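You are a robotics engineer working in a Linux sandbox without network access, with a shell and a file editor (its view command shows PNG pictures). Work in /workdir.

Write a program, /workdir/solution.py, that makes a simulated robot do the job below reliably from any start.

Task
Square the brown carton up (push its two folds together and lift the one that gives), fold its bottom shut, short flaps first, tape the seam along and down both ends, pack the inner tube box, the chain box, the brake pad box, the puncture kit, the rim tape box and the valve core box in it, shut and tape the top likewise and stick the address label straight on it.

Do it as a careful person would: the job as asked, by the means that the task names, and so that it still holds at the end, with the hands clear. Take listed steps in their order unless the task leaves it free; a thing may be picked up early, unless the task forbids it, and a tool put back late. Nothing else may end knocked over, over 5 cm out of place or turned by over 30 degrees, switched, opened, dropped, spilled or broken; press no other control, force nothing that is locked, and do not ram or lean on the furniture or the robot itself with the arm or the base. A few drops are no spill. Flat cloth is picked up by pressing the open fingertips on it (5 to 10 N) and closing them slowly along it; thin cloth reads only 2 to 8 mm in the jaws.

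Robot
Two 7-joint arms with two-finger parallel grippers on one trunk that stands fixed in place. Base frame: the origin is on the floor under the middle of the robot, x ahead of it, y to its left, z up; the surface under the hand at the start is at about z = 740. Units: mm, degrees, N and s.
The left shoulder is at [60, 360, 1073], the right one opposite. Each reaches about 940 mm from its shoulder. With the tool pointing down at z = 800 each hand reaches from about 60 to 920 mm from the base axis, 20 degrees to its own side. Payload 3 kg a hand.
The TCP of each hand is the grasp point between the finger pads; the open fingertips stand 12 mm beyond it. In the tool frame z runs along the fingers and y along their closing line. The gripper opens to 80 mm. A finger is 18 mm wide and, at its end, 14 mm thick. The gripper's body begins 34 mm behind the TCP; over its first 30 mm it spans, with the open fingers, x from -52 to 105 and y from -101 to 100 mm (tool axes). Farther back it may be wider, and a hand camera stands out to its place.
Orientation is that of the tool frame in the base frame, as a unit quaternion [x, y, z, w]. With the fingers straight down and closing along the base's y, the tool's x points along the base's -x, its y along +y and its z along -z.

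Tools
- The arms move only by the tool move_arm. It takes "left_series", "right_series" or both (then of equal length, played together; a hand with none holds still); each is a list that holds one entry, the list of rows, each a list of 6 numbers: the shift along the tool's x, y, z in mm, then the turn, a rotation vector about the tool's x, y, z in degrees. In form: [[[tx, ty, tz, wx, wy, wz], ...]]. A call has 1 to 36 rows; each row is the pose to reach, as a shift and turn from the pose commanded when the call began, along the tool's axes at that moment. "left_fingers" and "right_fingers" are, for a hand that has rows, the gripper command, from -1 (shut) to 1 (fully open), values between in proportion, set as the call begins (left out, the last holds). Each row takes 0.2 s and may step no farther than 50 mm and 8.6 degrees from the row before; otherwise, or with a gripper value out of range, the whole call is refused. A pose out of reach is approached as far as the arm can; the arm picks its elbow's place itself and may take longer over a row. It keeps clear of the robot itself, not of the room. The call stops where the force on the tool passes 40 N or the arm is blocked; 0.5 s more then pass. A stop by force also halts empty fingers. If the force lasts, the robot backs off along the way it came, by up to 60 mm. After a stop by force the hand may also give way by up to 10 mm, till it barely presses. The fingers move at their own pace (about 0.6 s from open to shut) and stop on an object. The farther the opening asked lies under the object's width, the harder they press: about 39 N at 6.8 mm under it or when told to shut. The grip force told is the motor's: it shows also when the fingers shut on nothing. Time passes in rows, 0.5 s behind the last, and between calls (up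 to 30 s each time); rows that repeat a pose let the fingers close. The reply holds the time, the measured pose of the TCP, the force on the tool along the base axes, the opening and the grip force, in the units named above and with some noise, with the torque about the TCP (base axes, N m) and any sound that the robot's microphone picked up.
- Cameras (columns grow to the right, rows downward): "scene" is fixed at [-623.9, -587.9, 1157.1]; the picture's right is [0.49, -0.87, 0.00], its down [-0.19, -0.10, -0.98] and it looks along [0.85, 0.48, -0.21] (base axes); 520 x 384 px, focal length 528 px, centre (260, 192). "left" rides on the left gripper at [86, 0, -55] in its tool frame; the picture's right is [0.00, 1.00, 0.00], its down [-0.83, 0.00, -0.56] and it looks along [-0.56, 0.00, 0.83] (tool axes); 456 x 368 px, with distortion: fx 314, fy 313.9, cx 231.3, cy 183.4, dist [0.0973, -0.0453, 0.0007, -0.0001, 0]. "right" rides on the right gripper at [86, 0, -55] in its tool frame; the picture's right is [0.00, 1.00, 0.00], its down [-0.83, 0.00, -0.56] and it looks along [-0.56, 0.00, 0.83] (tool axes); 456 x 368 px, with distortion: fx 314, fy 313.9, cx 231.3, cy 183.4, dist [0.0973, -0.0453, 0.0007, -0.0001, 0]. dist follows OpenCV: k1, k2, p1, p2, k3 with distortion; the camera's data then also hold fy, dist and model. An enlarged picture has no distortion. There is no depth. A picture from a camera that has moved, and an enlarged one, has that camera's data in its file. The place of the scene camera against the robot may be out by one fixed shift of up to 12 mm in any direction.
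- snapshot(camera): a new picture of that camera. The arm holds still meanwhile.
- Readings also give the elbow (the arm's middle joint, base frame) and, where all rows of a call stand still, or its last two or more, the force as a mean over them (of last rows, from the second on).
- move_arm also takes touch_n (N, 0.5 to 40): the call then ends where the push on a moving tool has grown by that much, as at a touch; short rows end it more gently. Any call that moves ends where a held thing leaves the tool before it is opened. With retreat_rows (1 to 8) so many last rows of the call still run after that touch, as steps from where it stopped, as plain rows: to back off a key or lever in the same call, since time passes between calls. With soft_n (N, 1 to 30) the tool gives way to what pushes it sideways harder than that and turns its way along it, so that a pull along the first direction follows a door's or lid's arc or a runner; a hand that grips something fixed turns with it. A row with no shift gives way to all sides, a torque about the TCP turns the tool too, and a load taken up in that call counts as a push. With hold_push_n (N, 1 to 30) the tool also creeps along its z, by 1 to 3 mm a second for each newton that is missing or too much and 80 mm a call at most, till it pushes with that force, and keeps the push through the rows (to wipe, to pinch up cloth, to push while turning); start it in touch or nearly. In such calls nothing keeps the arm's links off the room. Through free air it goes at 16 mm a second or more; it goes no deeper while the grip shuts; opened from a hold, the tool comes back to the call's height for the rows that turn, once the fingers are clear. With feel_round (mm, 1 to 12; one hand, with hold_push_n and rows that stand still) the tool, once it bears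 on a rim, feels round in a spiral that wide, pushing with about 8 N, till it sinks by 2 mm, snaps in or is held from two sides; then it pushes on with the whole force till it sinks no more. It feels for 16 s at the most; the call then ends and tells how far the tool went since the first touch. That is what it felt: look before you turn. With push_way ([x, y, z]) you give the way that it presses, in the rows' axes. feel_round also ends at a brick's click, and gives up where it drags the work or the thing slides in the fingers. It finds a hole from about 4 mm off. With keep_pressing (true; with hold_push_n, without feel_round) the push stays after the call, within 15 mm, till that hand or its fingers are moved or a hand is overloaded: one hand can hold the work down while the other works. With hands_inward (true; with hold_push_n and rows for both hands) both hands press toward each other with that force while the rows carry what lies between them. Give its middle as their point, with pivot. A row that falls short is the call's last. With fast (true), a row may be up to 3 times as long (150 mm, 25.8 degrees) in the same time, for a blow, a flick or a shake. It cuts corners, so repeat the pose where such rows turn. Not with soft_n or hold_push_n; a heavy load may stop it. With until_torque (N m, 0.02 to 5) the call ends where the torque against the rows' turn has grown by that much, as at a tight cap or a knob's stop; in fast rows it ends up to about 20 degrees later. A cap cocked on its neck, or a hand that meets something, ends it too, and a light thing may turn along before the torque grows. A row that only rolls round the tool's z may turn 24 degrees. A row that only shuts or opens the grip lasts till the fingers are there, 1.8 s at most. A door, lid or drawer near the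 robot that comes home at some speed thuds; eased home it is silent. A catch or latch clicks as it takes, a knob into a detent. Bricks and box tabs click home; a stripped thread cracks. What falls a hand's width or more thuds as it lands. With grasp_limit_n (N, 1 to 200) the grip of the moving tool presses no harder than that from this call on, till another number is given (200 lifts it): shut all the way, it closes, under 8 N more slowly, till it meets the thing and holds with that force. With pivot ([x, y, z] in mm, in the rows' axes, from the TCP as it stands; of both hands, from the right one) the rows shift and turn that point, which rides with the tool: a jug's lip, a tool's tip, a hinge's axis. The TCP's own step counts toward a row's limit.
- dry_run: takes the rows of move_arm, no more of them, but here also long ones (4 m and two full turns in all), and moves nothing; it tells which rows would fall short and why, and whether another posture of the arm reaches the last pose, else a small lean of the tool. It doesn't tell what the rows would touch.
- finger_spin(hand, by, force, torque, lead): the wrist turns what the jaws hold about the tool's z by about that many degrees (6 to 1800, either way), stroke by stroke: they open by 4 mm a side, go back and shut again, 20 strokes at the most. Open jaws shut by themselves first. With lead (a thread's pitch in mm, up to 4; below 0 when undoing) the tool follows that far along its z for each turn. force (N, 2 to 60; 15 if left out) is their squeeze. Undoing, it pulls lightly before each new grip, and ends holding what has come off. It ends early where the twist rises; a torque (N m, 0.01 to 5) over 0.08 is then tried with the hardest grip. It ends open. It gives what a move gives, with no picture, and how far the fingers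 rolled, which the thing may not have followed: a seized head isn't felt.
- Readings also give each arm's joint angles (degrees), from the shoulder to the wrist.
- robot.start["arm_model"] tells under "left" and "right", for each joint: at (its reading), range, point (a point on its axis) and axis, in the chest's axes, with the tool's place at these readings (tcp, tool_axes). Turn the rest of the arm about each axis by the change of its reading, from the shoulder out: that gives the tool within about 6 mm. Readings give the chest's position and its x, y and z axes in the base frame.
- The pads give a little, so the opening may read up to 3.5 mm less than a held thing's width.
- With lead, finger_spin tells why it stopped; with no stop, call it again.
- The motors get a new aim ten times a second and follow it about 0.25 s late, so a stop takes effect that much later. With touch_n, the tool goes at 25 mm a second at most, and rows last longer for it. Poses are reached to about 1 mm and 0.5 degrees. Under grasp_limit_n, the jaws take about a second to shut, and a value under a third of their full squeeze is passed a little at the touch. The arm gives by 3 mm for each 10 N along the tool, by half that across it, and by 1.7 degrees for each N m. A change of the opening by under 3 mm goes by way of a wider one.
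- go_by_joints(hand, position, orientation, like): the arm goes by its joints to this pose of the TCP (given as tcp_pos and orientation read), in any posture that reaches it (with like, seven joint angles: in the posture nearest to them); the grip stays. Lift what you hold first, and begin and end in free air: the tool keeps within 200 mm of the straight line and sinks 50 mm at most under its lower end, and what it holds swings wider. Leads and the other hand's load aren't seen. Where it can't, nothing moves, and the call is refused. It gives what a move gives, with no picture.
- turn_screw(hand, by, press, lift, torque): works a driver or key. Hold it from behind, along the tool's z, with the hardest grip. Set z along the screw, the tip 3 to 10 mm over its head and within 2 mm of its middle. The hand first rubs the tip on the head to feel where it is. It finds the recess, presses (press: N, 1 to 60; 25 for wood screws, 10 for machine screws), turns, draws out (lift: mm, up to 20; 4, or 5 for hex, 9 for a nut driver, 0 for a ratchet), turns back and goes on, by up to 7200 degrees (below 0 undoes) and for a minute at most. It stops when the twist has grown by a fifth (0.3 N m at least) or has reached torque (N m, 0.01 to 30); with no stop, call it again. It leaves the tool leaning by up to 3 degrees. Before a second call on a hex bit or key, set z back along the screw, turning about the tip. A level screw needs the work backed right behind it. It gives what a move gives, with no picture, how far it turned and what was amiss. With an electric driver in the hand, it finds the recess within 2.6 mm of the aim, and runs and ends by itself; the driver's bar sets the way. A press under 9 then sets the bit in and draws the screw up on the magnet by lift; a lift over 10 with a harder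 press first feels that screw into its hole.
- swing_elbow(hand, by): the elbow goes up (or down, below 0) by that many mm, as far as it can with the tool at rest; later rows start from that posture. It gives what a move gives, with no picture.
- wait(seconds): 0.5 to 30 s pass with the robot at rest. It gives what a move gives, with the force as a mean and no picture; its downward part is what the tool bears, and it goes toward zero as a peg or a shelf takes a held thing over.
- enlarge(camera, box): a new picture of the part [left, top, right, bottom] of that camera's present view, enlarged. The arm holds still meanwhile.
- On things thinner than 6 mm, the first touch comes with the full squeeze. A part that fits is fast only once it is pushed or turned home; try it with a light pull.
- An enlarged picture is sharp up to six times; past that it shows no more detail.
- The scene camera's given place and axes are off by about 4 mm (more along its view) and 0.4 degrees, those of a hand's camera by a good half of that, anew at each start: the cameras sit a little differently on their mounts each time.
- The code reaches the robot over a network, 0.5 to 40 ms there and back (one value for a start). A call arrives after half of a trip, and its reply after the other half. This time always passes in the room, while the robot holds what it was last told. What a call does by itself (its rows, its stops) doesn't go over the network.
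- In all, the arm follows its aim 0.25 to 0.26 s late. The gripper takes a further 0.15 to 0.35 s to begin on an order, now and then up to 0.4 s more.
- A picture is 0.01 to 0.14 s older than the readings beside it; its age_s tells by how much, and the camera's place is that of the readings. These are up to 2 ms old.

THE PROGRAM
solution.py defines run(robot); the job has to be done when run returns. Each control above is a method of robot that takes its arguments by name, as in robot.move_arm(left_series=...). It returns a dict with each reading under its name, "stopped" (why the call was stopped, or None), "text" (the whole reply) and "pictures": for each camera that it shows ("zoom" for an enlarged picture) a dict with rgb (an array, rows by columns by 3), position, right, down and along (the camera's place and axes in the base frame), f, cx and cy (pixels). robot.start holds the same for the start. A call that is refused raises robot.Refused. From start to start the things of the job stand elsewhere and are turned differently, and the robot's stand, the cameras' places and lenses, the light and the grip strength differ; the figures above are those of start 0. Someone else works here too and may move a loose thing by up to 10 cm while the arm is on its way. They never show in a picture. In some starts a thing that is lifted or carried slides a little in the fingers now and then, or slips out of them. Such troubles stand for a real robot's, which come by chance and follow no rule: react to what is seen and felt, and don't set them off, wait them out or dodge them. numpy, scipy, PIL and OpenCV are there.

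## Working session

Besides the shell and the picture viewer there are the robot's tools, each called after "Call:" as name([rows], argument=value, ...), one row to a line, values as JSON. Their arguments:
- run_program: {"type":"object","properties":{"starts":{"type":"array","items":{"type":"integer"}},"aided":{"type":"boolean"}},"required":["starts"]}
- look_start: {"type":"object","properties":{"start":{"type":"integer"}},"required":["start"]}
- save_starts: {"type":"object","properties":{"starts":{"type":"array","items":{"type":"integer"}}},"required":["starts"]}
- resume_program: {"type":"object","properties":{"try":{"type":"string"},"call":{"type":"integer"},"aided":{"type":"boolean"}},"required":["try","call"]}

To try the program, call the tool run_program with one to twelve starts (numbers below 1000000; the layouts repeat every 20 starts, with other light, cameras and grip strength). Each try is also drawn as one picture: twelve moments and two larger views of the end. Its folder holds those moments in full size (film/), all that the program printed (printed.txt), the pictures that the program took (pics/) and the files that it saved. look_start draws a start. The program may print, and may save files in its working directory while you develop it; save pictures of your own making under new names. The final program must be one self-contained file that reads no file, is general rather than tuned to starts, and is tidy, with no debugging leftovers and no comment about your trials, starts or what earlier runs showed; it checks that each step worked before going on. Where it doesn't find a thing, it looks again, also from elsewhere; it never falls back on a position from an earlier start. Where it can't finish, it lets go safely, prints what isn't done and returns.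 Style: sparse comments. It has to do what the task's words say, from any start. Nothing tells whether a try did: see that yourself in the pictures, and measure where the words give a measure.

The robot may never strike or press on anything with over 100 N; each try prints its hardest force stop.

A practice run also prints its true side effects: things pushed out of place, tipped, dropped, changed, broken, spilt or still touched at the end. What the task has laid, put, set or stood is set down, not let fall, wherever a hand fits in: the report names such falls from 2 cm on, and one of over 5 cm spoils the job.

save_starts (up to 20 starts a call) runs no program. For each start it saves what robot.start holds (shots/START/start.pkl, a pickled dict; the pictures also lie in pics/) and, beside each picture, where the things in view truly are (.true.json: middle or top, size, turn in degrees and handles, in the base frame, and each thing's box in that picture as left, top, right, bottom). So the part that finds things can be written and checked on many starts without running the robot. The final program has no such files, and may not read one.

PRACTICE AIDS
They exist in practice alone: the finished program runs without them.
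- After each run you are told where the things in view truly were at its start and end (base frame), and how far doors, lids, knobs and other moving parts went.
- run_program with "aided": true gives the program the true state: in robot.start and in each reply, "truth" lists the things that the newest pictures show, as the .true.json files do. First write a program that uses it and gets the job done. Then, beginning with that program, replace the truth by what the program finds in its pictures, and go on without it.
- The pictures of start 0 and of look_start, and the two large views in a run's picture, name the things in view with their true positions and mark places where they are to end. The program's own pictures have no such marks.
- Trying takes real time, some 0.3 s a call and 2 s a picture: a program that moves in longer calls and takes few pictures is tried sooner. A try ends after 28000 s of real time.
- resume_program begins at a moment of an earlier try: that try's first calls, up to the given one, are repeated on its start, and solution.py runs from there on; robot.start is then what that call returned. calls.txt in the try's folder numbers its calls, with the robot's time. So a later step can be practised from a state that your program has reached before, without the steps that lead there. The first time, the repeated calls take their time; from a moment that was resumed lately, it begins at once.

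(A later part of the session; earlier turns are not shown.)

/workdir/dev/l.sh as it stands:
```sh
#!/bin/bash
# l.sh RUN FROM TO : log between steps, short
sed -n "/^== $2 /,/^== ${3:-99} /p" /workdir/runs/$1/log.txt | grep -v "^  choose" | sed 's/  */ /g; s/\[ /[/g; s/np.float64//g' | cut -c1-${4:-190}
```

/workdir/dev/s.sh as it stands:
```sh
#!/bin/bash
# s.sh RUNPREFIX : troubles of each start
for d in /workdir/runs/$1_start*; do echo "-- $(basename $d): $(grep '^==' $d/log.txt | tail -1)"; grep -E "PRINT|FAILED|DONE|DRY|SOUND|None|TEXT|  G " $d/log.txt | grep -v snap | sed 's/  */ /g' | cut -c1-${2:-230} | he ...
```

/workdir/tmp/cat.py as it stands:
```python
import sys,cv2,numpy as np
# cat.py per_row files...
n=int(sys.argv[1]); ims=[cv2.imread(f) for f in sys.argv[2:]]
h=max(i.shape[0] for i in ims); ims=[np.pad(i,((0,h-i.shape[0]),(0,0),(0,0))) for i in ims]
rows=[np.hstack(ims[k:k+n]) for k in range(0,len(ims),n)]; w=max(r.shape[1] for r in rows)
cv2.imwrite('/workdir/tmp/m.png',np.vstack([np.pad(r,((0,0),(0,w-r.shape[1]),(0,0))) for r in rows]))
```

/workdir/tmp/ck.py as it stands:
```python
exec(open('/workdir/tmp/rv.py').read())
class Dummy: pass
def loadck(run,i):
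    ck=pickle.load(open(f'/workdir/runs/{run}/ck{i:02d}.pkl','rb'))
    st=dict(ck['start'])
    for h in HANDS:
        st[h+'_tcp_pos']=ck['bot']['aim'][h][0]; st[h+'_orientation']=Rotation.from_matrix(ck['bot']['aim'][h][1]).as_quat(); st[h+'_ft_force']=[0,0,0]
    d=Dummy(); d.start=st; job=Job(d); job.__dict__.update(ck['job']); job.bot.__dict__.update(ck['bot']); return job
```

```bash
cd /workdir; cp -r src tmp/src_098; dev/s.sh 098 200 10 | grep -v " G droop"; python3 tmp/t2.py $(ls -d runs/098_* | xargs -n1 basename); cat tmp/t2.py | head -30
```

```text
-- 098_start462: == 21 press the label down (call 446, 767s)
 218 inside green=1235 yellow=0 None=846 red=0 blue=0
 233 inside green=1151 yellow=1155 None=1130 red=0 blue=0
 248 inside green=1193 yellow=1190 None=2463 red=0 blue=0
 267 inside green=1179 yellow=1225 None=2690 red=1945 blue=0
 282 inside green=1121 yellow=1193 None=3897 red=1888 blue=3475
 298 inside green=1087 yellow=1063 None=7727 red=1857 blue=378
DONE 457 785.6
-- 098_start465: == 21 press the label down (call 468, 807s)
 221 inside green=1346 yellow=0 None=860 red=0 blue=0
 236 inside green=1325 yellow=1718 None=1306 red=0 blue=0
 245 SOUND ['heard: thud']
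PRINT pack the valve core box: stopped in row 9 (left hand): the held thing left the tool; the commanded pose is now the measured one
 267 inside green=1349 yellow=1709 None=2513 red=0 blue=0
 282 inside green=1325 yellow=1733 None=2558 red=1972 blue=0
 297 inside green=1273 yellow=1660 None=3997 red=1804 blue=3489
 312 inside green=1148 yellow=1502 None=7686 red=1599 blue=431
-- 098_start468: == 21 press the label down (call 434, 745s)
 214 inside green=1294 yellow=1 None=1029 red=0 blue=0
 229 inside green=1229 yellow=1559 None=1247 red=0 blue=0
 244 inside green=1249 yellow=1524 None=2672 red=0 blue=0
 260 inside green=1247 yellow=1601 None=2984 red=1831 blue=0
 275 inside green=1201 yellow=1565 None=4296 red=1845 blue=3498
 290 inside green=1083 yellow=1418 None=7997 red=1758 blue=416
DONE 446 765.6
-- 098_start469: == 21 press the label down (call 439, 744s)
 220 inside green=1230 yellow=0 None=685 red=0 blue=0
 235 inside green=1237 yellow=1252 None=946 red=0 blue=0
 250 inside green=1208 yellow=1280 None=2194 red=0 blue=0
 265 inside green=1237 yellow=1256 None=2321 red=1825 blue=0
 280 inside green=1180 yellow=1214 None=3523 red=1826 blue=3410
 295 inside green=1079 yellow=1098 None=7357 red=1731 blue=267
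DONE 450 762.5
-- 098_start470: == 21 press the label down (call 484, 826s)
PRINT fold the long bottom flaps: stopped in row 8 (left hand): the force on the tool passed its limit at 44 N (the readings are from after the stop); the commanded pose is now the measured one
 231 inside green=1358 yellow=0 None=790 red=0 blue=0
PRINT pack the rim tape box: stopped in row 12 (left hand): the held thing left the tool; the commanded pose is now the measured one
 250 find_box rim tape box None 0.1s
 252 find_box rim tape box None 0.1s
 276 inside green=1400 yellow=1774 None=784 red=0 blue=0
 292 inside green=1388 yellow=1728 None=2188 red=0 blue=0
 307 inside green=1326 yellow=1714 None=2282 red=1999 blue=0
 323 inside green=1320 yellow=1672 None=3537 red=2075 blue=3710
-- 098_start471: == 21 press the label down (call 438, 747s)
 218 inside green=1288 yellow=0 None=1134 red=0 blue=0
 233 inside green=1259 yellow=1268 None=1652 red=0 blue=0
 248 inside green=1266 yellow=1190 None=3407 red=0 blue=0
 263 inside green=1262 yellow=1280 None=3301 red=1862 blue=0
 278 inside green=1193 yellow=1182 None=4739 red=1892 blue=3542
 293 inside green=1114 yellow=1052 None=8530 red=1802 blue=533
DONE 449 766.1
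-- 098_start472: == 21 press the label down (call 459, 794s)
PRINT tape the bottom: stopped in row 3 (right hand): the arm was blocked (arm near the robot's body); the commanded pose is now the measured one
 230 inside green=1315 yellow=1 None=695 red=0 blue=0
 249 inside green=1262 yellow=1269 None=764 red=0 blue=0
 264 inside green=1299 yellow=1235 None=2122 red=0 blue=0
 279 inside green=1261 yellow=1220 None=2566 red=1863 blue=0
 294 inside green=1250 yellow=1124 None=3838 red=1887 blue=3582
 309 inside green=1124 yellow=942 None=7977 red=1888 blue=379
DONE 470 813.7
-- 098_start474: == 21 press the label down (call 468, 796s)
 225 SOUND ['heard: thud']
PRINT pack the puncture kit: stopped in row 14 (left hand): the held thing left the tool; the commanded pose is now the measured one
 247 inside green=1265 yellow=0 None=990 red=0 blue=0
 262 inside green=1255 yellow=1384 None=1240 red=0 blue=0
 277 inside green=1258 yellow=1408 None=2727 red=0 blue=0
 292 inside green=1260 yellow=1394 None=2947 red=1842 blue=0
 307 inside green=1227 yellow=1306 None=4249 red=1829 blue=3485
 322 inside green=1126 yellow=1134 None=8277 red=1815 blue=363
-- 098_start475: == 21 press the label down (call 442, 759s)
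 223 inside green=1254 yellow=1 None=906 red=0 blue=0
 238 inside green=1198 yellow=1107 None=1227 red=0 blue=0
 253 inside green=1220 yellow=1125 None=2356 red=0 blue=0
 268 inside green=1213 yellow=1101 None=2633 red=1942 blue=0
 283 inside green=1167 yellow=1080 None=3999 red=1823 blue=3482
 298 inside green=1075 yellow=995 None=7640 red=1713 blue=457
DONE 453 777.4
-- 098_start476: == 21 press the label down (call 448, 752s)
 224 inside green=1189 yellow=2 None=462 red=0 blue=0
 239 inside green=1140 yellow=1268 None=577 red=0 blue=0
 254 inside green=1129 yellow=1221 None=2017 red=0 blue=0
 269 inside green=1125 yellow=1252 None=2183 red=1805 blue=0
 284 inside green=1080 yellow=1158 None=3487 red=1845 blue=3402
 299 inside green=966 yellow=1072 None=7083 red=1724 blue=334
DONE 459 770.1
-- 098_start478: == 21 press the label down (call 449, 758s)
PRINT square the carton: stopped in row 19 (left hand): the force on the tool passed its limit at 40 N (the readings are from after the stop); the commanded pose is now the measured one
 223 inside green=1284 yellow=0 None=1442 red=0 blue=0
 242 inside green=1215 yellow=1365 None=1947 red=0 blue=0
 257 inside green=1213 yellow=1336 None=3579 red=0 blue=0
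 273 inside green=1194 yellow=1328 None=3823 red=1808 blue=0
 288 inside green=1162 yellow=1358 None=5789 red=1838 blue=3578
 303 inside green=1063 yellow=1216 None=9714 red=1726 blue=218
DONE 460 778.4
-- 098_start479: == 21 press the label down (call 493, 835s)
PRINT tape the bottom: stopped in row 9 (right hand): the held thing left the tool; the commanded pose is now the measured one
PRINT pack the puncture kit: stopped in row 8 (left hand): the held thing left the tool; the commanded pose is now the measured one
 267 inside green=1957 yellow=0 None=599 red=0 blue=0
 282 inside green=1958 yellow=1562 None=1032 red=0 blue=0
 297 inside green=1932 yellow=1510 None=2388 red=0 blue=0
 312 inside green=1940 yellow=1554 None=2677 red=1885 blue=0
 327 inside green=1898 yellow=1478 None=4220 red=1897 blue=3633
 342 inside green=1843 yellow=1292 None=8125 red=1812 blue=379
098_start462/v160_ends.pkl [469.4 100.9  33.7] [472.  102.2  31.8   2.9  89.8  89.9  89.3  90.7]
098_start462/v420_ends.pkl [468.5 108.6  16.2] [466.6 108.8  14.3  -4.   90.1  90.   84.   85.6]
098_start465/v166_ends.pkl [491.9 103.5  26.2] [492.9 100.2  25.3   2.   90.   90.   87.3  87.4]
098_start465/v442_ends.pkl [533.8 112.4  16.8] [534.  110.7  16.   -2.9  89.6  75.4  86.   87.1]
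098_start468/v157_ends.pkl [542.1  66.4  15.6] [542.   69.5  16.8   0.8  89.8  89.8  90.4  89.8]
098_start468/v408_ends.pkl [517.7 134.6  17.9] [517.6 134.7  18.3  -0.   83.1  90.   84.3  86.2]
098_start469/v165_ends.pkl [538.6  63.6  19. ] [537.9  64.2  19.7   1.9  90.   90.   86.5  85.5]
098_start469/v413_ends.pkl [560.7  66.7  18. ] [557.7  67.   17.5  -1.6  79.9  89.8  85.1  85. ]
098_start470/v174_ends.pkl [500.6  97.5  23.2] [499.   98.7  23.7   2.9  90.   90.   85.9  85. ]
098_start470/v458_ends.pkl [518.5 133.4  17.3] [515.1 133.4  17.2  -2.2  90.   90.   83.2  84.4]
098_start471/v159_ends.pkl [545.5  44.   19. ] [546.1  42.9  18.3   0.3  90.   90.   89.   85.9]
098_start471/v412_ends.pkl [543.6  90.4  16.8] [542.9  88.9  15.6  -2.3  90.   79.7  86.3  85.8]
098_start472/v173_ends.pkl [555.6 -62.6  18.6] [554.2 -63.9  18.7   3.   90.   90.   86.6  85.8]
098_start472/v432_ends.pkl [468.3  66.   17.2] [466.2  64.9  17.2  -1.8  89.   88.9  85.5  91.5]
098_start474/v168_ends.pkl [469.5 -29.2  29.2] [471.1 -26.5  29.7   3.3  90.   90.   86.6  86. ]
098_start474/v442_ends.pkl [466.5  65.1  18. ] [467.8  62.9  18.7  -2.   80.9  81.3  84.8  84.9]
098_start475/v166_ends.pkl [494.6  58.3  30.6] [494.1  59.   30.2   3.3  90.   90.   87.   87.1]
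098_start475/v415_ends.pkl [490.9  85.2  17.2] [488.5  85.6  16.4  -2.9  90.   90.   84.9  86.5]
098_start476/v166_ends.pkl [567.8 -22.6  16.8] [568.9 -23.2  17.4   1.4  90.   90.   88.3  88.2]
098_start476/v422_ends.pkl [565.7 -15.9  17.4] [566.1 -17.2  17.4  -0.4  90.4  89.6  87.6  87. ]
098_start478/v164_ends.pkl [538.8  72.   19. ] [539.8  72.6  19.2   3.   90.4  88.5  95.7  90.3]
098_start478/v423_ends.pkl [518.1 134.6  16. ] [518.3 133.   16.6  -0.3  90.5  91.4  88.1  96. ]
098_start479/v188_ends.pkl [492.9 -47.4  30.2] [494.2 -48.3  30.5   1.6  90.   90.   89.1  89.1]
098_start479/v467_ends.pkl [490.2  44.8  17.4] [489.4  43.7  17.1  -1.1  90.4  89.8  87.3  87.7]
exec(open('/workdir/tmp/ck.py').read())
import glob,sys
rows=[]
for f in sorted(sum([glob.glob(f'/workdir/runs/{r}*/v*_ends.pkl') for r in sys.argv[1:]],[])):
    vs=views(f); c,rim=pickle.load(open(f.replace('ends','endspose'),'rb'))
    p=find_carton(vs,rim,place_of(c),vec(90,90,90,90)); 
    print(f[14:],place_of(c),p)
    c=spot(*p[:3]); sh=p[3]
    s=np.arange(-213,214.); y=np.arange(-78,79.)
    S,Yy=np.meshgrid(s,y)
    P=np.dstack([np.clip(S,-113.5,113.5)+Yy*sin(sh),Yy,rim+3.5*(abs(S)<110)-np.maximum(abs(S)-113.5,0)])
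    ims=[]
    for v in vs:
        uv=v.project(apply(c,P)); im=sample(v.rgb,uv).copy()
        for d in (10,20,30,40,50,60):
            for sg in (1,-1): im[:6+6*(d==50),int(213+sg*(113.5+d))]=(255,0,255)
        b=sample(v.blue-v.red,uv); ims+= [im,np.repeat(np.clip((b+1.5)*200,0,255).astype(np.uint8)[...,None],3,2)]
    rows.append(np.hstack(ims))
cv2.imwrite('/workdir/tmp/m.png',np.vstack(rows)[:,:,::-1])
```

```bash
cd /workdir; python3 - <<'E'
import cv2,numpy as np
im=cv2.imread('tmp/m.png'); h=157; w=427
rows=[im[i*h:(i+1)*h] for i in range(len(im)//h)]
# left view sees +x end, right view sees -x end
t=[np.hstack([r[:,2*w:2*w+213],r[:,213:w]]) for r in rows]
cv2.imwrite('tmp/m2.png',np.vstack([np.hstack(t[i:i+4]) for i in range(0,len(t),4)]))
E
for r in 472; do dev/l.sh 098_start$r 6 7 200 | grep -v "^ R" | head -16; done; dev/l.sh 098_start478 1 2 220 | head -24;  dev/l.sh 098_start470 3 6 240 | head -40
```

```text
== 6 tape the bottom (call 81, 146s)
 82 move 147s l [555 101 1136] F[0. -1.5 -0.2] g80 
 83 move 151s r [406 -305 1039] F[0.3 0. 0.4] g50 [-6, -40, 17, 161, 8, 50, 5] 
 84 move 151s r [406 -305 1070] F[-0.4 -0.4 -1.1] g50 
 85 go_b 154s r [407 -304 1066] F[-0.6 0.3 -0.6] g50 [47, -46, -32, 156, -34, 64, 38] 
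 86 move 155s r [408 -305 881] F[-0.4 -0.5 0.5] g50 
 87 find_gun [574.9 -340.7 -1.3 0. 0. ] 0.1s
 88 move 156s r [407 -304 881] F[-0.1 0.3 -0.8] g50 
 89 find_gun [574.8 -341.4 -1.4 0. 0. ] 0.1s
 90 move 157s r [398 -303 818] F[0.1 0.1 0.4] g50 
 91 move 160s r [397 -304 771] F[-0.1 -0.2 -0.8] g50 
 92 move 161s r [397 -304 771] F[-0.4 0.8 -0.8] g30 
 93 move 162s r [410 -304 771] F[-0.6 0.1 1.3] g30 
 94 move 164s r [410 -304 773] F[0.9 1.4 3.4] g22 T[-23 0 4] 
 96 move 169s r [513 -306 948] F[0.3 0.7 -4. ] g22 T[3 12 10] [1, 22, 4, 107, 3, 97, 6] 
 97 move 174s r [752 -74 1152] F[0.1 -0.1 -4.9] g22 T[4 -2 9] [1, 47, 9, 59, 73, 96, 73] 
== 1 square the carton (call 11, 12s)
 12 move 18s l [616 291 1034] F[1.2 -0.4 -0.4] g80 [21, 4, -15, 119, 4, 57, -86] r [619 -35 1034] F[0.1 -0.3 -0.2] g80 [30, 18, 0, 100, 2, 61, -61] 
 14 find_flat [606.6 205.5 11. ] 0.1s
 15 move 20s l [601 241 881] F[-0.1 0.8 0.1] g80 r [641 25 885] F[0.4 0.6 -0.1] g80 
 16 move 22s l [600 240 784] F[-0.1 0.5 -0.6] g80 r [640 22 788] F[-0.9 -0.1 -1.1] g80 
 17 move 24s l [601 240 763] F[-1.4 1.4 4.9] g80 r [642 23 765] F[-2.9 -1.6 8.8] g80 
 18 move 25s l [601 240 763] F[-0.5 1.2 3.6] g80 r [642 23 765] F[-0.8 -1.1 6.8] g80 
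 19 move 26s l [601 240 763] F[1.2 -0.3 4.8] g80 r [642 23 766] F[-0.5 -0.4 7.2] g80 
 20 move 28s l [604 232 762] F[-1.4 0. 9.1] g80 r [598 9 765] F[1.6 0.1 3.2] g80 
 21 move 29s l [604 232 788] F[0.2 -0.5 -0.6] g80 r [599 9 795] F[0.6 0. 0.6] g80 
 22 move 31s l [605 286 1040] F[-0.5 0.1 -0.8] g80 r [602 -43 1035] F[0.3 1.2 -0.2] g80 
 24 find_flat [605.6 199.9 3.8] 0.1s
 plan [560.6 121.7 3.8] cost 1.2 0.3s
 25 move 36s l [555 303 879] F[-0.9 0.3 -0.7] g40 [18, 11, -12, 138, 4, 32, -83] r [604 -22 889] F[0.1 0. 0.5] g80 [42, 28, -12, 110, 21, 41, 37] 
 26 move 37s l [556 303 813] F[0.6 0.3 1.2] g40 r [604 -22 826] F[-0.5 0.1 0.2] g80 
 hover [-0.4 -1.2 -2.3] share 0.62
 29 move 39s l [555 323 757] F[0. -0.2 1.3] g40 r [605 -40 772] F[0.1 -0.7 0.2] g80 
 30 move 40s l [557 322 752] F[-1.7 1.4 7.7] g40 r [605 -42 764] F[-0.3 0.2 0.4] g80 
 31 move 43s l [556 314 752] F[0.1 11.1 3.9] g40 r [605 -31 764] F[-0.8 -9.3 0.1] g80 
 32 move 44s l [556 313 752] F[-1.2 18.7 4.7] g40 r [605 -31 764] F[0.5 -15.3 1.4] g80 
 33 move 52s l [525 224 876] F[-1.2 4.5 1.2] g40 [13, 9, 1, 142, 42, 30, -109] r [543 -5 920] F[-0.1 -2.3 0.5] g80 [14, 18, 17, 124, 68, 38, -31] 
 34 move 54s l [513 188 888] F[0.8 1.6 -1.6] g40 r [526 29 930] F[0.1 -1.3 -0.6] g80 
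 35 move 58s l [510 244 773] F[0. 0.7 -0.4] g40 [5, 27, -1, 136, 80, 46, -156] r [525 50 917] F[0.5 -0.3 -0.2] g80 [36, 20, 4, 119, 24, 33, 16] stopped in row 19 (left hand): the force on the tool passed its limit at 40 
PRINT square the carton: stopped in row 19 (left hand): the force on the tool passed its limit at 40 N (the readings are from after the stop); the commanded pose is now the measured one
== 3 fold the short bottom flaps (call 54, 92s)
 55 move 96s l [515 245 1044] F[0.2 0.6 0.5] g80 [26, -14, -16, 140, 13, 50, 10] r [569 -160 1045] F[0. 0.5 0. ] g80 [22, 0, -4, 123, 18, 55, 1] 
 56 move 97s l [516 245 954] F[-0.1 -0.6 -0.4] g80 r [568 -160 958] F[0.8 -0.2 -0.5] g80 
 57 move 103s l [523 183 888] F[-0.4 -3.3 1.5] g80 [35, 8, -14, 140, 13, 30, 17] r [559 -97 892] F[0. 4.2 0.6] g80 [31, 17, -4, 126, 11, 36, 12] 
 58 move 105s l [526 158 918] F[-0.4 -0.2 0. ] g80 r [556 -73 920] F[-0.1 0. 0.3] g80 
 59 move 109s l [544 209 1144] F[0.5 0.2 -0.5] g80 [36, -10, -18, 119, -2, 71, -71] r [540 -122 1144] F[-0.4 0. 0.3] g80 [25, -5, 1, 114, 2, 70, -65] 
 61 find_carton [542.6 39.7 96.2 1.1 87.3 89.8 0.4 -0.2] 0.2s
== 4 move it within reach of the tape gun (call 61, 109s)
 plan [496. 110. 24.] cost 2.4 0.6s
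 62 move 111s l [528 182 1036] F[0.2 -0.2 -0.2] g80 r [557 -103 1035] F[-0.6 -0.2 0. ] g80 
 63 move 113s l [528 180 910] F[-0.5 0.2 -0.2] g80 r [559 -102 907] F[0.7 0.5 0.2] g80 
 64 move 114s l [530 163 908] F[-1.8 8. 0.3] g80 r [558 -86 909] F[1.5 -8.7 0.2] g80 
 65 move 116s l [530 163 908] F[-1. 11.4 1.5] g80 r [558 -86 909] F[2. -10.7 -0.4] g80 
 66 move 120s l [611 161 917] F[8.3 4.2 0. ] g80 [30, 24, -14, 109, 17, 60, -149] r [382 59 914] F[-8.6 -4.3 1.4] g80 [55, 7, -2, 139, -19, 22, 45] 
 67 move 121s l [611 161 917] F[9. 3.7 -1. ] g80 r [382 59 914] F[-8.3 -4.6 -0.2] g80 
 68 move 123s l [612 161 910] F[8.7 4.3 -0.5] g80 r [382 62 910] F[-9. -2.4 2.5] g80 
 69 move 124s l [629 168 910] F[-0.9 -0.2 -0.2] g80 r [364 51 909] F[0.1 0.5 0.4] g80 
 70 move 127s l [496 274 1141] F[0. 0.1 -0.6] g80 [30, -22, -17, 130, -5, 70, -74] r [499 -56 1143] F[0.5 0.3 -0.3] g80 [58, -6, -23, 114, -1, 70, -55] 
 71 go_b 128s r [496 -55 1144] F[-0.1 -0.4 -0.2] g80 [35, -6, -1, 115, 2, 70, -56] 
 73 find_carton [495.3 110.5 22.7 -1.9 87.1 89.8 -1.3 1. ] 0.4s
== 5 fold the long bottom flaps (call 73, 128s)
 74 move 132s l [451 213 1033] F[0. -0.5 0.5] g60 r [540 8 1033] F[0.1 -0.1 0.2] g60 
 75 move 133s l [451 214 976] F[-0.4 -0.5 -0.8] g60 r [540 9 974] F[-0.9 -0.3 1.1] g60 
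 76 move 135s l [474 170 970] F[0.1 2.6 -0.7] g60 [34, -10, -11, 149, 11, 34, -52] r [528 45 966] F[2.1 -1.7 0.2] g60 [29, 18, 5, 115, 49, 51, -113] stopped in row 8 (left hand): the force on the tool passed its limit at 44 N (the readings 
PRINT fold the long bottom flaps: stopped in row 8 (left hand): the force on the tool passed its limit at 44 N (the readings are from after the stop); the commanded pose is now the measured one
 77 move 137s r [532 34 1060] F[0.2 0.2 0. ] g60 
 78 move 139s l [473 173 1061] F[0.1 0.2 0.3] g60 
 79 move 142s l [494 276 1143] F[0. 0.7 -0.6] g80 r [494 -53 1145] F[0.2 0.4 0.7] g80 
 81 find_carton [499.6 98.7 23. 0.8 87.1 89.8 17.8 16.2] 0.6s
 82 move 146s l [456 198 1034] F[-0.8 -0.4 0.3] g60 r [544 -5 1037] F[0.2 0.4 0.1] g60 
 83 move 147s l [456 199 972] F[-1. 0.4 0.6] g60 r [540 -5 976] F[-0.3 -0.9 0.6] g60 
 84 move 150s l [486 129 936] F[-2.2 5.8 7.1] g60 [36, -1, -8, 145, 16, 28, -52] r [517 62 939] F[1.3 -5.5 5.3] g60 [25, 21, 10, 115, 54, 49, -117] 
 85 move 152s l [487 128 933] F[-2.6 5.7 6.1] g60 r [516 62 936] F[2.6 -4.8 6.3] g60 
 86 move 154s l [469 172 983] F[1. -0.6 -0.7] g60 r [532 21 981] F[-1. -0.2 0.6] g60 
 87 move 157s l [498 265 1144] F[-0.7 1.1 0.2] g80 [31, -21, -17, 129, -4, 70, -74] r [499 -68 1143] F[-0.9 0.2 0.5] g80 [26, -7, 7, 116, 2, 70, -58] 
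 89 find_carton [500.6 97.5 23.2 -1.5 87.1 89.8 45.5 43.2] 0.3s
== 6 tape the bottom (call 89, 157s)
```

View /workdir/tmp/m2.png

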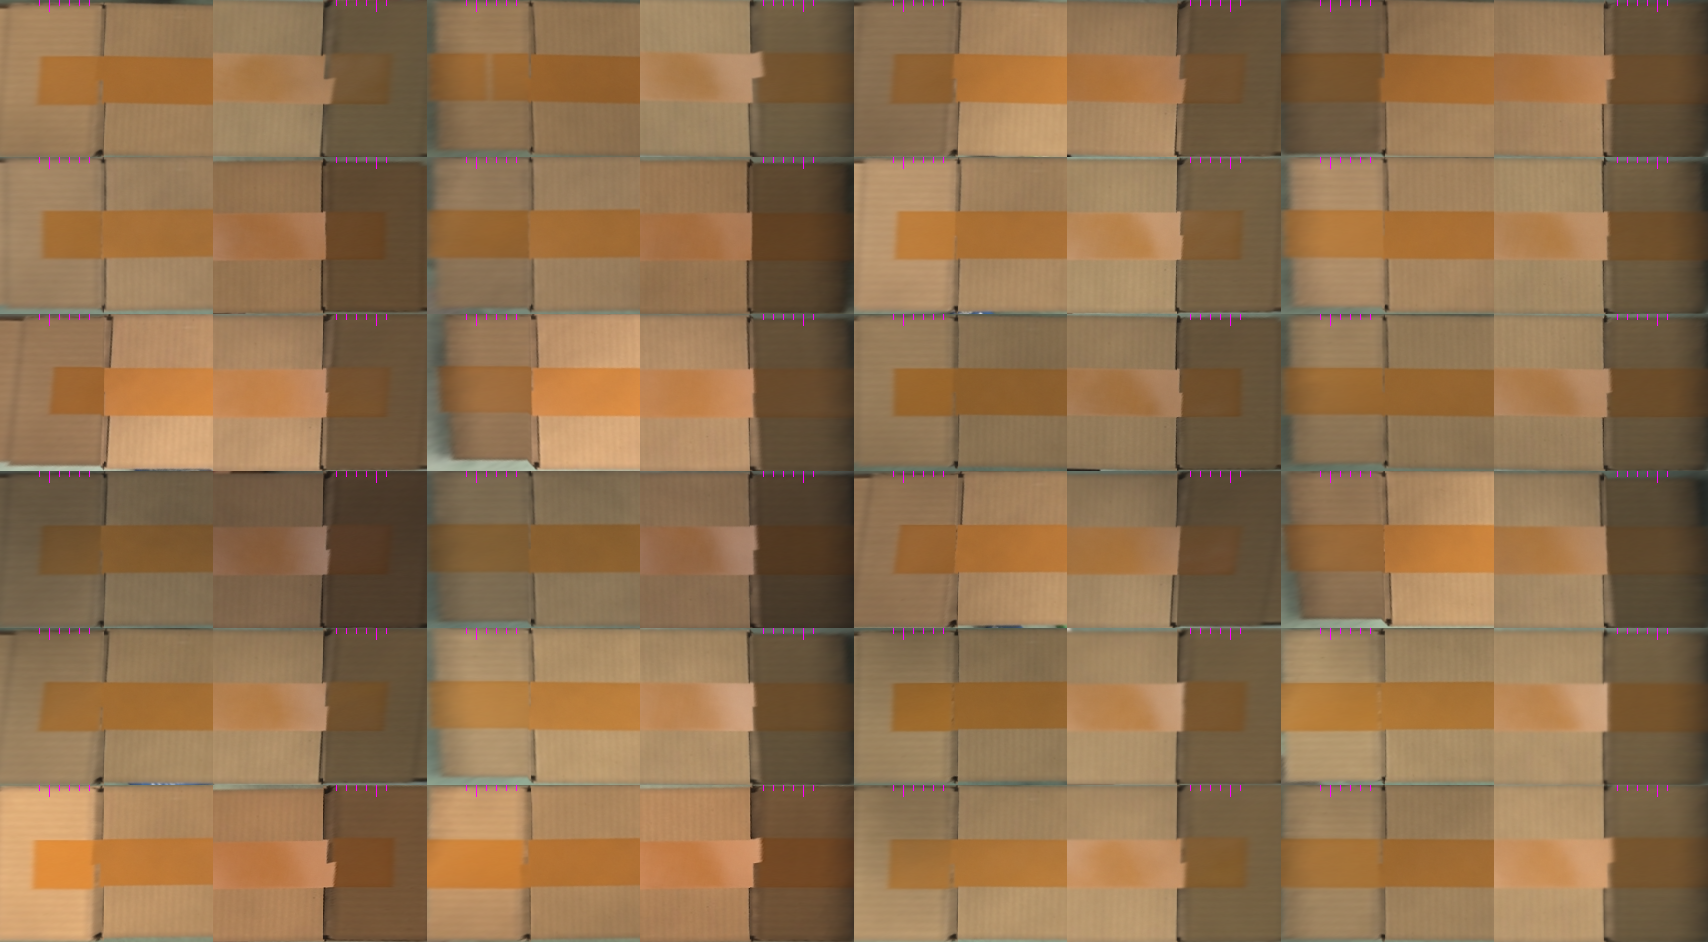

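```bash
cd /workdir; dev/l.sh 098_start472 6 7 220 | grep -v "^ R" | grep -B6 -A14 "PRINT" ; cat src/e_poses.py | sed -n 1,135p
```

```text
 160 move 260s r [408 -304 881] F[0.3 -0.1 -4.7] g22 T[10 24 -4] [-23, -14, 39, 169, 10, 16, 7] 
 161 move 262s r [407 -304 821] F[0.6 -0.1 -3.6] g22 T[11 22 2] 
 162 move 263s r [407 -304 821] F[0.1 0.1 -3.4] g22 T[10 19 -5] 
 163 move 266s l [554 101 1136] F[-0.4 -0.2 -0.6] g50 [18, -1, 9, 110, 2, 70, -64] r [408 -304 774] F[0. 0.1 -2.8] g22 T[6 9 0] [-51, 25, 46, 155, -94, 20, 84] stopped in row 13 (right hand): the force on the tool change
 164 move 268s r [408 -304 774] F[0. 0.2 -0.2] g55 
 165 move 270s l [554 104 1138] F[0.6 2.3 2.2] g50 [18, -1, 9, 110, 2, 70, -64] r [406 -302 814] F[-0.1 0.8 0.2] g55 [-63, 14, 59, 160, -77, 16, 71] stopped in row 3 (right hand): the arm was blocked (arm near the robot'
PRINT tape the bottom: stopped in row 3 (right hand): the arm was blocked (arm near the robot's body); the commanded pose is now the measured one
 166 move 274s r [403 -302 1058] F[-0.7 0.6 0.3] g55 [1, -41, 11, 159, 2, 54, 10] 
 167 move 274s l [555 102 1155] F[-0.3 0. 0.5] g50 
 168 move 278s l [555 101 1146] F[-1.5 0.1 0.8] g80 [18, -1, 9, 109, 2, 71, -64] r [556 -228 1144] F[1. -0.2 -0.2] g80 [17, -8, -2, 117, 2, 71, -76] 
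 170 find_carton [555.6 -62.6 18.6 0.1 90. 90. 81. 79.6] 0.3s
 171 move 281s l [682 12 1102] F[-0.6 0.1 -0.6] g80 [19, 32, 14, 69, -6, 80, -117] r [429 -138 1099] F[1.1 1.1 0.8] g80 [15, -24, 14, 139, 7, 62, -5] 
 173 tape_contrast 0.19
 174 move 284s l [556 104 1143] F[0.2 -0.3 0.5] g80 [17, -1, 10, 109, 2, 71, -64] r [556 -229 1145] F[0.3 -0.2 0.1] g80 [17, -9, -3, 118, 1, 71, -76] 
 176 find_carton [555.3 -62.6 18.6 0.1 90. 90. 80.7 79.9] 0.3s
 177 move 285s l [556 102 1136] F[0. 0. 0.2] g80 
== 7 turn it upright (call 177, 285s)


# ---------------------------------------------------------------- hand poses in the carton's frame
# side is 1 for the left hand and -1 for the right one; press is how far the aim lies inside the card.

CREASE = -110 * Y  # the edge on which the carton stays while it is opened
LOWERING = [(140, 36, 1), (130, 30, 1), (120, 23, 1), (110, 15, 1), (101, 8, 1)]
TUBE_STANDING = vec(0, 78.5, 126.5), rot(Z, -90) @ rot(Y, 90)
TUBE_GRIP, END_GRIP = 104, 100
GUN_PITCH = 8  # slanting pads hold the handle over a greater length
GUN_GRIP = vec(-168, 33, 1), lean(-X, GUN_PITCH)
GUN_POINTS = apply(inv(GUN_GRIP), GUN_HEAD)
GUN_WEIGHT, GUN_MIDDLE = 4.2 * Z, vec(52, 19, 0)
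PARKED = {'left': (vec(430, 400, 1080), DOWN), 'right': (vec(430, -400, 1080), DOWN)}
LABEL_GRIP_SEED = -34, 8, 2, 161, 80, 56, -31
PACKING = {  # place of the box's underside, roll and pitch there, pitch and offset of the grasp
    'puncture kit': ((-52, -32, 8), 18, 8, -4, 24),
    'rim tape box': ((-56, 36, 8), 22, 16, 18, -12),
    'valve core box': ((49, 39, 8), 20, 16, 18, -12),
    'brake pad box': ((50, -31, 8), 18, 8, 2, 25),
    'inner tube box': ((3, 0, 4), 0, 8, 8, 0),
    'chain box': ((3, 0, 46), 0, 4, 4, 0),
}


def on_flat(side, press):
    return rest(lean(side * Y, 5), -40, 40, vec(0, side * 110 - 75, 8 - press), Z)


def on_fold(side, x, twist, opening, tip, press, dz=0):
    """On a fold of the flat carton, opened by `opening`, its lower long wall tipped up by `tip`."""
    if side > 0:
        p = CREASE + (x, 220 * cos(tip) + 3.5 * sin(min(opening, 90)) - press, 2.5 + 220 * sin(tip) + dz)
        return touch(p, lean(Y, np.clip(opening - tip - 48, 0, 70)), (-9, 0, 12))
    p = CREASE + (x, press - 150 * cos(opening - tip), 4.4 + 150 * sin(opening - tip) + dz)
    twist *= np.interp(opening, (25, 60), (1, 0))
    return touch(p, rot(X, 9 + tip) @ rot(Z, twist) @ DOWN, (-9 * np.clip(twist / 5, -1, 1), -40, 12))


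def opening_steps(press=7):
    """The opening, tip and press for on_fold, from flat to well past square."""
    return [(a, np.interp(a, (35, 60, 80, 100, 130), (0, 17, 28, 35, 42)),
             np.interp(a, (11, 25, 60, 90), (press, press / 2, 2, 1)))
            for a in (4, 6, 8, 11, 14, 17, *range(20, 131, 5), 134)]


def underside(opening, tip):
    """Points on the two lower walls of the opening carton."""
    folds = 220 * vec(0, cos(tip), sin(tip)), 150 * vec(0, -cos(opening - tip), sin(opening - tip))
    return np.array([CREASE + x * X + k * fold for x in np.linspace(-127, 127, 12)
                     for k in np.linspace(0, 1, 10) for fold in folds])


def sliding(flat, tube, opening):
    """The carton's frame while it is opened and slides on its crease to the place `tube`."""
    return between(flat, tube, np.interp(opening, (10, 50, 130), (0, 0.12, 1)), CREASE)


def on_tube(side, press, rolls):
    return touch(vec(0, side * (113.5 - press), TUBE_GRIP), rot(Y, rolls[side < 0]) @ lean(side * Y, 48), (-9, 0, 12))


def on_end(side, press, height, tilt):
    edge = -9 if tilt < 90 else 9
    return touch(vec(side * (113.5 - press), 0, height - edge), lean(side * X, tilt), (edge, 0, 12))


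def on_short(side, rim, a, off=0, away=0):
    """One finger on the outer face of a short flap that is folded inward by a."""
    hinge, out, along, face = flap_frame('short', side, rim, a)
    tilt = np.interp(a, (130, 170), (15, 5))
    R = frame(-Z * cos(tilt) - out * sin(tilt), Y)
    if a < 0:
        return touch(hinge + 72 * along + (1 + off) * face + away * out, R, (0, -side * 58, -10))
    p = hinge + np.interp(a, (0, 30, 110, 150), (50, 42, 42, 33)) * along + (1 + off) * face + away * out
    return rest(R, -side * 40, -side * 54, p, face)


def on_long(side, rim, a, off=0, away=0):
    """Both fingers on the outer face of a long flap that is folded inward by a; the right hand leans to make room."""
    hinge, out, along, face = flap_frame('long', side, rim, a)
    tilt = 12 if side > 0 else np.interp(a, (0, 60), (28, 42))
    if a < -tilt:
        return touch(hinge + 76 * along + (3.5 + off) * face + away * out, lean(out, tilt), (-9, 0, -18))
    return rest(lean(out, tilt), -30, 30, hinge + 45 * along + (3.5 + off) * face + away * out, face)


def in_flap(side, kind, a, off=0):
    """Both fingers on the inner face of a top flap that is bent outward by a."""
    hinge, out, along, face = flap_frame(kind, side, RIM_UPRIGHT, -a)
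    p = hinge + (HINGE[kind][3] - 20) * along - off * face
    return rest(lean(out, np.interp(a, (0, 40), (27, 15))), -27, 27, p, -face)


def on_shorts(dz):
    return rest(lean(Y, 8), -40, 40, vec(0, 48, RIM_UPRIGHT - 0.5 + dz), Z)


def on_seam(rim, dz):
    return touch(vec(-60, 0, rim + 3.5 + dz), lean(X, 0))


def beside_seam(rim, dz):
    return rest(lean(Y, 45), -30, 30, vec(20, 58, rim + 3.5 + dz), Z)


def taping(rim, x, z, tilt, grip=GUN_GRIP):
    """The hand that holds the gun's roller at x along the seam and z over the rim, its handle tilted ahead."""
    ahead, behind = X * sin(tilt) - Z * cos(tilt), X * cos(tilt) + Z * sin(tilt)
    return mul((vec(x, 0, rim + z), np.column_stack([ahead, behind, np.cross(ahead, behind)])), grip)


def gun_ready(rim):
    return shift(taping(rim, 150, 68, 0), -70 * Y)


def on_tail(p, a):
    """The hand at the end of the handle of a gun that lies on either side and is raised by a on its head."""
    head, ahead = mul(spot(*p[:3]), (13 * X, rot(Y, a))), heading(p[2])
    R = rot(ahead, np.interp(a, (0, 20), (-8, 0))) @ rot(head[1][:, 1], np.interp(a, (0, 65, 90), (0, -38, 0)))
    return apply(head, (-288, 30 * cos(p[4]), 32)), R @ lean(-cos(p[4]) * ahead, 0)


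def on_roll(place, a):
    """The hand on the roll of a gun that stands on its belly and is tipped by a toward its plate."""
    return mul(mul(place, (30 * Y, rot(X, -a))), (vec(-110, -30, 98), DOWN))


def on_label(p, slant, curl=52):
    """The fingers at the label's free end, coming from its right side at a slant, the end bent up by `curl`."""
    along = vec(-cos(curl), 0, sin(curl))
    return touch(vec(*p), frame(Y * cos(slant) - along * sin(slant), Y + along))


def box_grasp(name, size, more_pitch=0):
```

```bash
cd /workdir; ls runs/098_start478/*.png | head -8; ls runs/098_start470/v0[6-8]*.png; python3 tmp/cat.py 2 runs/098_start478/v028_hover.png runs/098_start478/v04*_tube.png runs/098_start470/v073_carton.png runs/098_start470/v081_carton.png; dev/l.sh 098_start478 1 3 200 | sed -n 24,44p; grep -h "PRINT" runs/09[0-3]_*/log.txt runs/08[5-9]_*/log.txt | grep -v "left the tool" | cut -c1-110 | sed 's/row [0-9]*//; s/at [0-9]* N.*//' | sort | uniq -c | sort -rn | head -30
```

```text
runs/098_start478/end_left.png
runs/098_start478/end_right.png
runs/098_start478/end_scene.png
runs/098_start478/film.png
runs/098_start478/v011_flat.png
runs/098_start478/v014_flat.png
runs/098_start478/v024_flat.png
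runs/098_start478/v028_hover.png
runs/098_start470/v061_carton.png
runs/098_start470/v073_carton.png
runs/098_start470/v081_carton.png
runs/098_start470/v089_carton.png
PRINT square the carton: stopped in row 19 (left hand): the force on the tool passed its limit at 40 N (the readings are from after the stop); the commanded pose is now the measured one
 36 move 59s r [524 44 969] F[-0.3 0.1 -1.2] g80 
 37 move 62s l [510 258 970] F[0. -0.6 -0.4] g40 [4, -4, -4, 143, 59, 56, -128] 
 38 move 66s l [562 286 1114] F[-0.3 -0.6 0.2] g80 [2, -9, 6, 122, 3, 66, -84] r [560 -44 1116] F[0.2 -0.7 -0.5] g80 [28, 5, 4, 106, 1, 68, -58] 
 40 find_tube [554.9 113.7 2.3 -12.8] 0.2s
 41 move 67s l [555 279 1113] F[-0.2 -0.3 0.1] g80 r [555 -52 1113] F[-0.1 -0.6 0.7] g80 
 43 find_tube [555. 113.6 2.3 -12.8] 0.1s
== 2 stand it bottom up (call 43, 67s)
 plan [540. 88. 72.] cost 0.2 0.3s
 44 move 70s l [548 236 983] F[-0.4 0.3 0.1] g72 [11, -4, -6, 146, 93, 43, -175] r [560 -54 984] F[-0.7 -1.1 0.3] g72 [16, 6, 12, 132, 105, 30, -174] 
 45 move 72s l [548 237 849] F[0.8 0. 0.1] g72 r [559 -53 849] F[-0.2 -0.2 0.5] g72 
 46 move 73s l [548 221 848] F[-2.6 9.2 5.6] g72 r [561 -38 848] F[1.3 -5.9 1.9] g72 
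 47 move 74s l [549 220 848] F[-2.8 10.4 5.2] g72 r [562 -37 847] F[2.7 -8.4 3. ] g73 
 48 move 76s l [549 220 848] F[-3.6 13.3 7.1] g72 r [562 -37 848] F[2.1 -10.4 4. ] g73 
 49 move 77s l [548 218 866] F[-1.4 13.9 -0.3] g72 r [562 -38 866] F[1.6 -13.1 -0.8] g73 
 50 move 83s l [605 203 957] F[3.3 12.9 0.2] g72 [5, 45, -4, 78, 40, 115, -84] r [528 -42 956] F[-3.7 -12.9 -0.5] g72 [10, 19, 8, 122, 72, 71, -76] 
 51 move 85s l [603 204 878] F[3.6 13.5 0.3] g72 r [530 -42 874] F[-2.8 -14.9 -0.1] g72 
 52 move 86s l [605 204 870] F[4. 13.2 2.2] g72 r [530 -41 870] F[-3.3 -13. 5. ] g72 
 53 move 87s l [609 220 868] F[0.6 0.4 -0.5] g72 r [519 -59 867] F[-0.3 -0.2 1.1] g72 
 54 move 91s l [541 252 1144] F[0.7 0.5 -0.6] g80 [15, -12, -3, 122, 1, 70, -78] r [541 -77 1146] F[-0.1 -0.1 0.2] g80 [17, -1, 13, 109, 2, 72, -61] 
 56 find_carton [539.4 90.6 73.5 3.4 2.1 -1. 1.4 3.1] 0.5s
      5 PRINT pack the puncture kit: the puncture kit is not seen twice in one place
      5 PRINT fold the short top flaps: the short flaps do not stay down
      4 PRINT tape the top: the tape gun is not to be seen
      4 PRINT tape the bottom: the tape gun is not to be seen
      3 PRINT stick the label on: the label is not to be seen on the carton
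      2 PRINT square the carton: the squared carton is not to be seen
      2 PRINT open the top flaps: stopped in  (left hand): the force on the tool passed its limit 
      2 PRINT back: the tape gun is not to be seen
      1 PRINT tape the top: the tape gun has turned in the fingers
      1 PRINT tape the bottom: the tape gun has turned in the fingers
      1 PRINT tape the bottom: the tape does not run along the seam and down both ends
      1 PRINT tape the bottom: the right hand fell short of a pose
      1 PRINT tape the bottom: stopped in  (right hand): the force on the tool passed its limit 
      1 PRINT stick the label on: stopped in  (left hand): the force on the tool passed its limit 
      1 PRINT open the top flaps: stopped in  (right hand): the force on the tool passed its limit 
      1 PRINT back: stopped in  (right hand): the force on the tool passed its limit 
```

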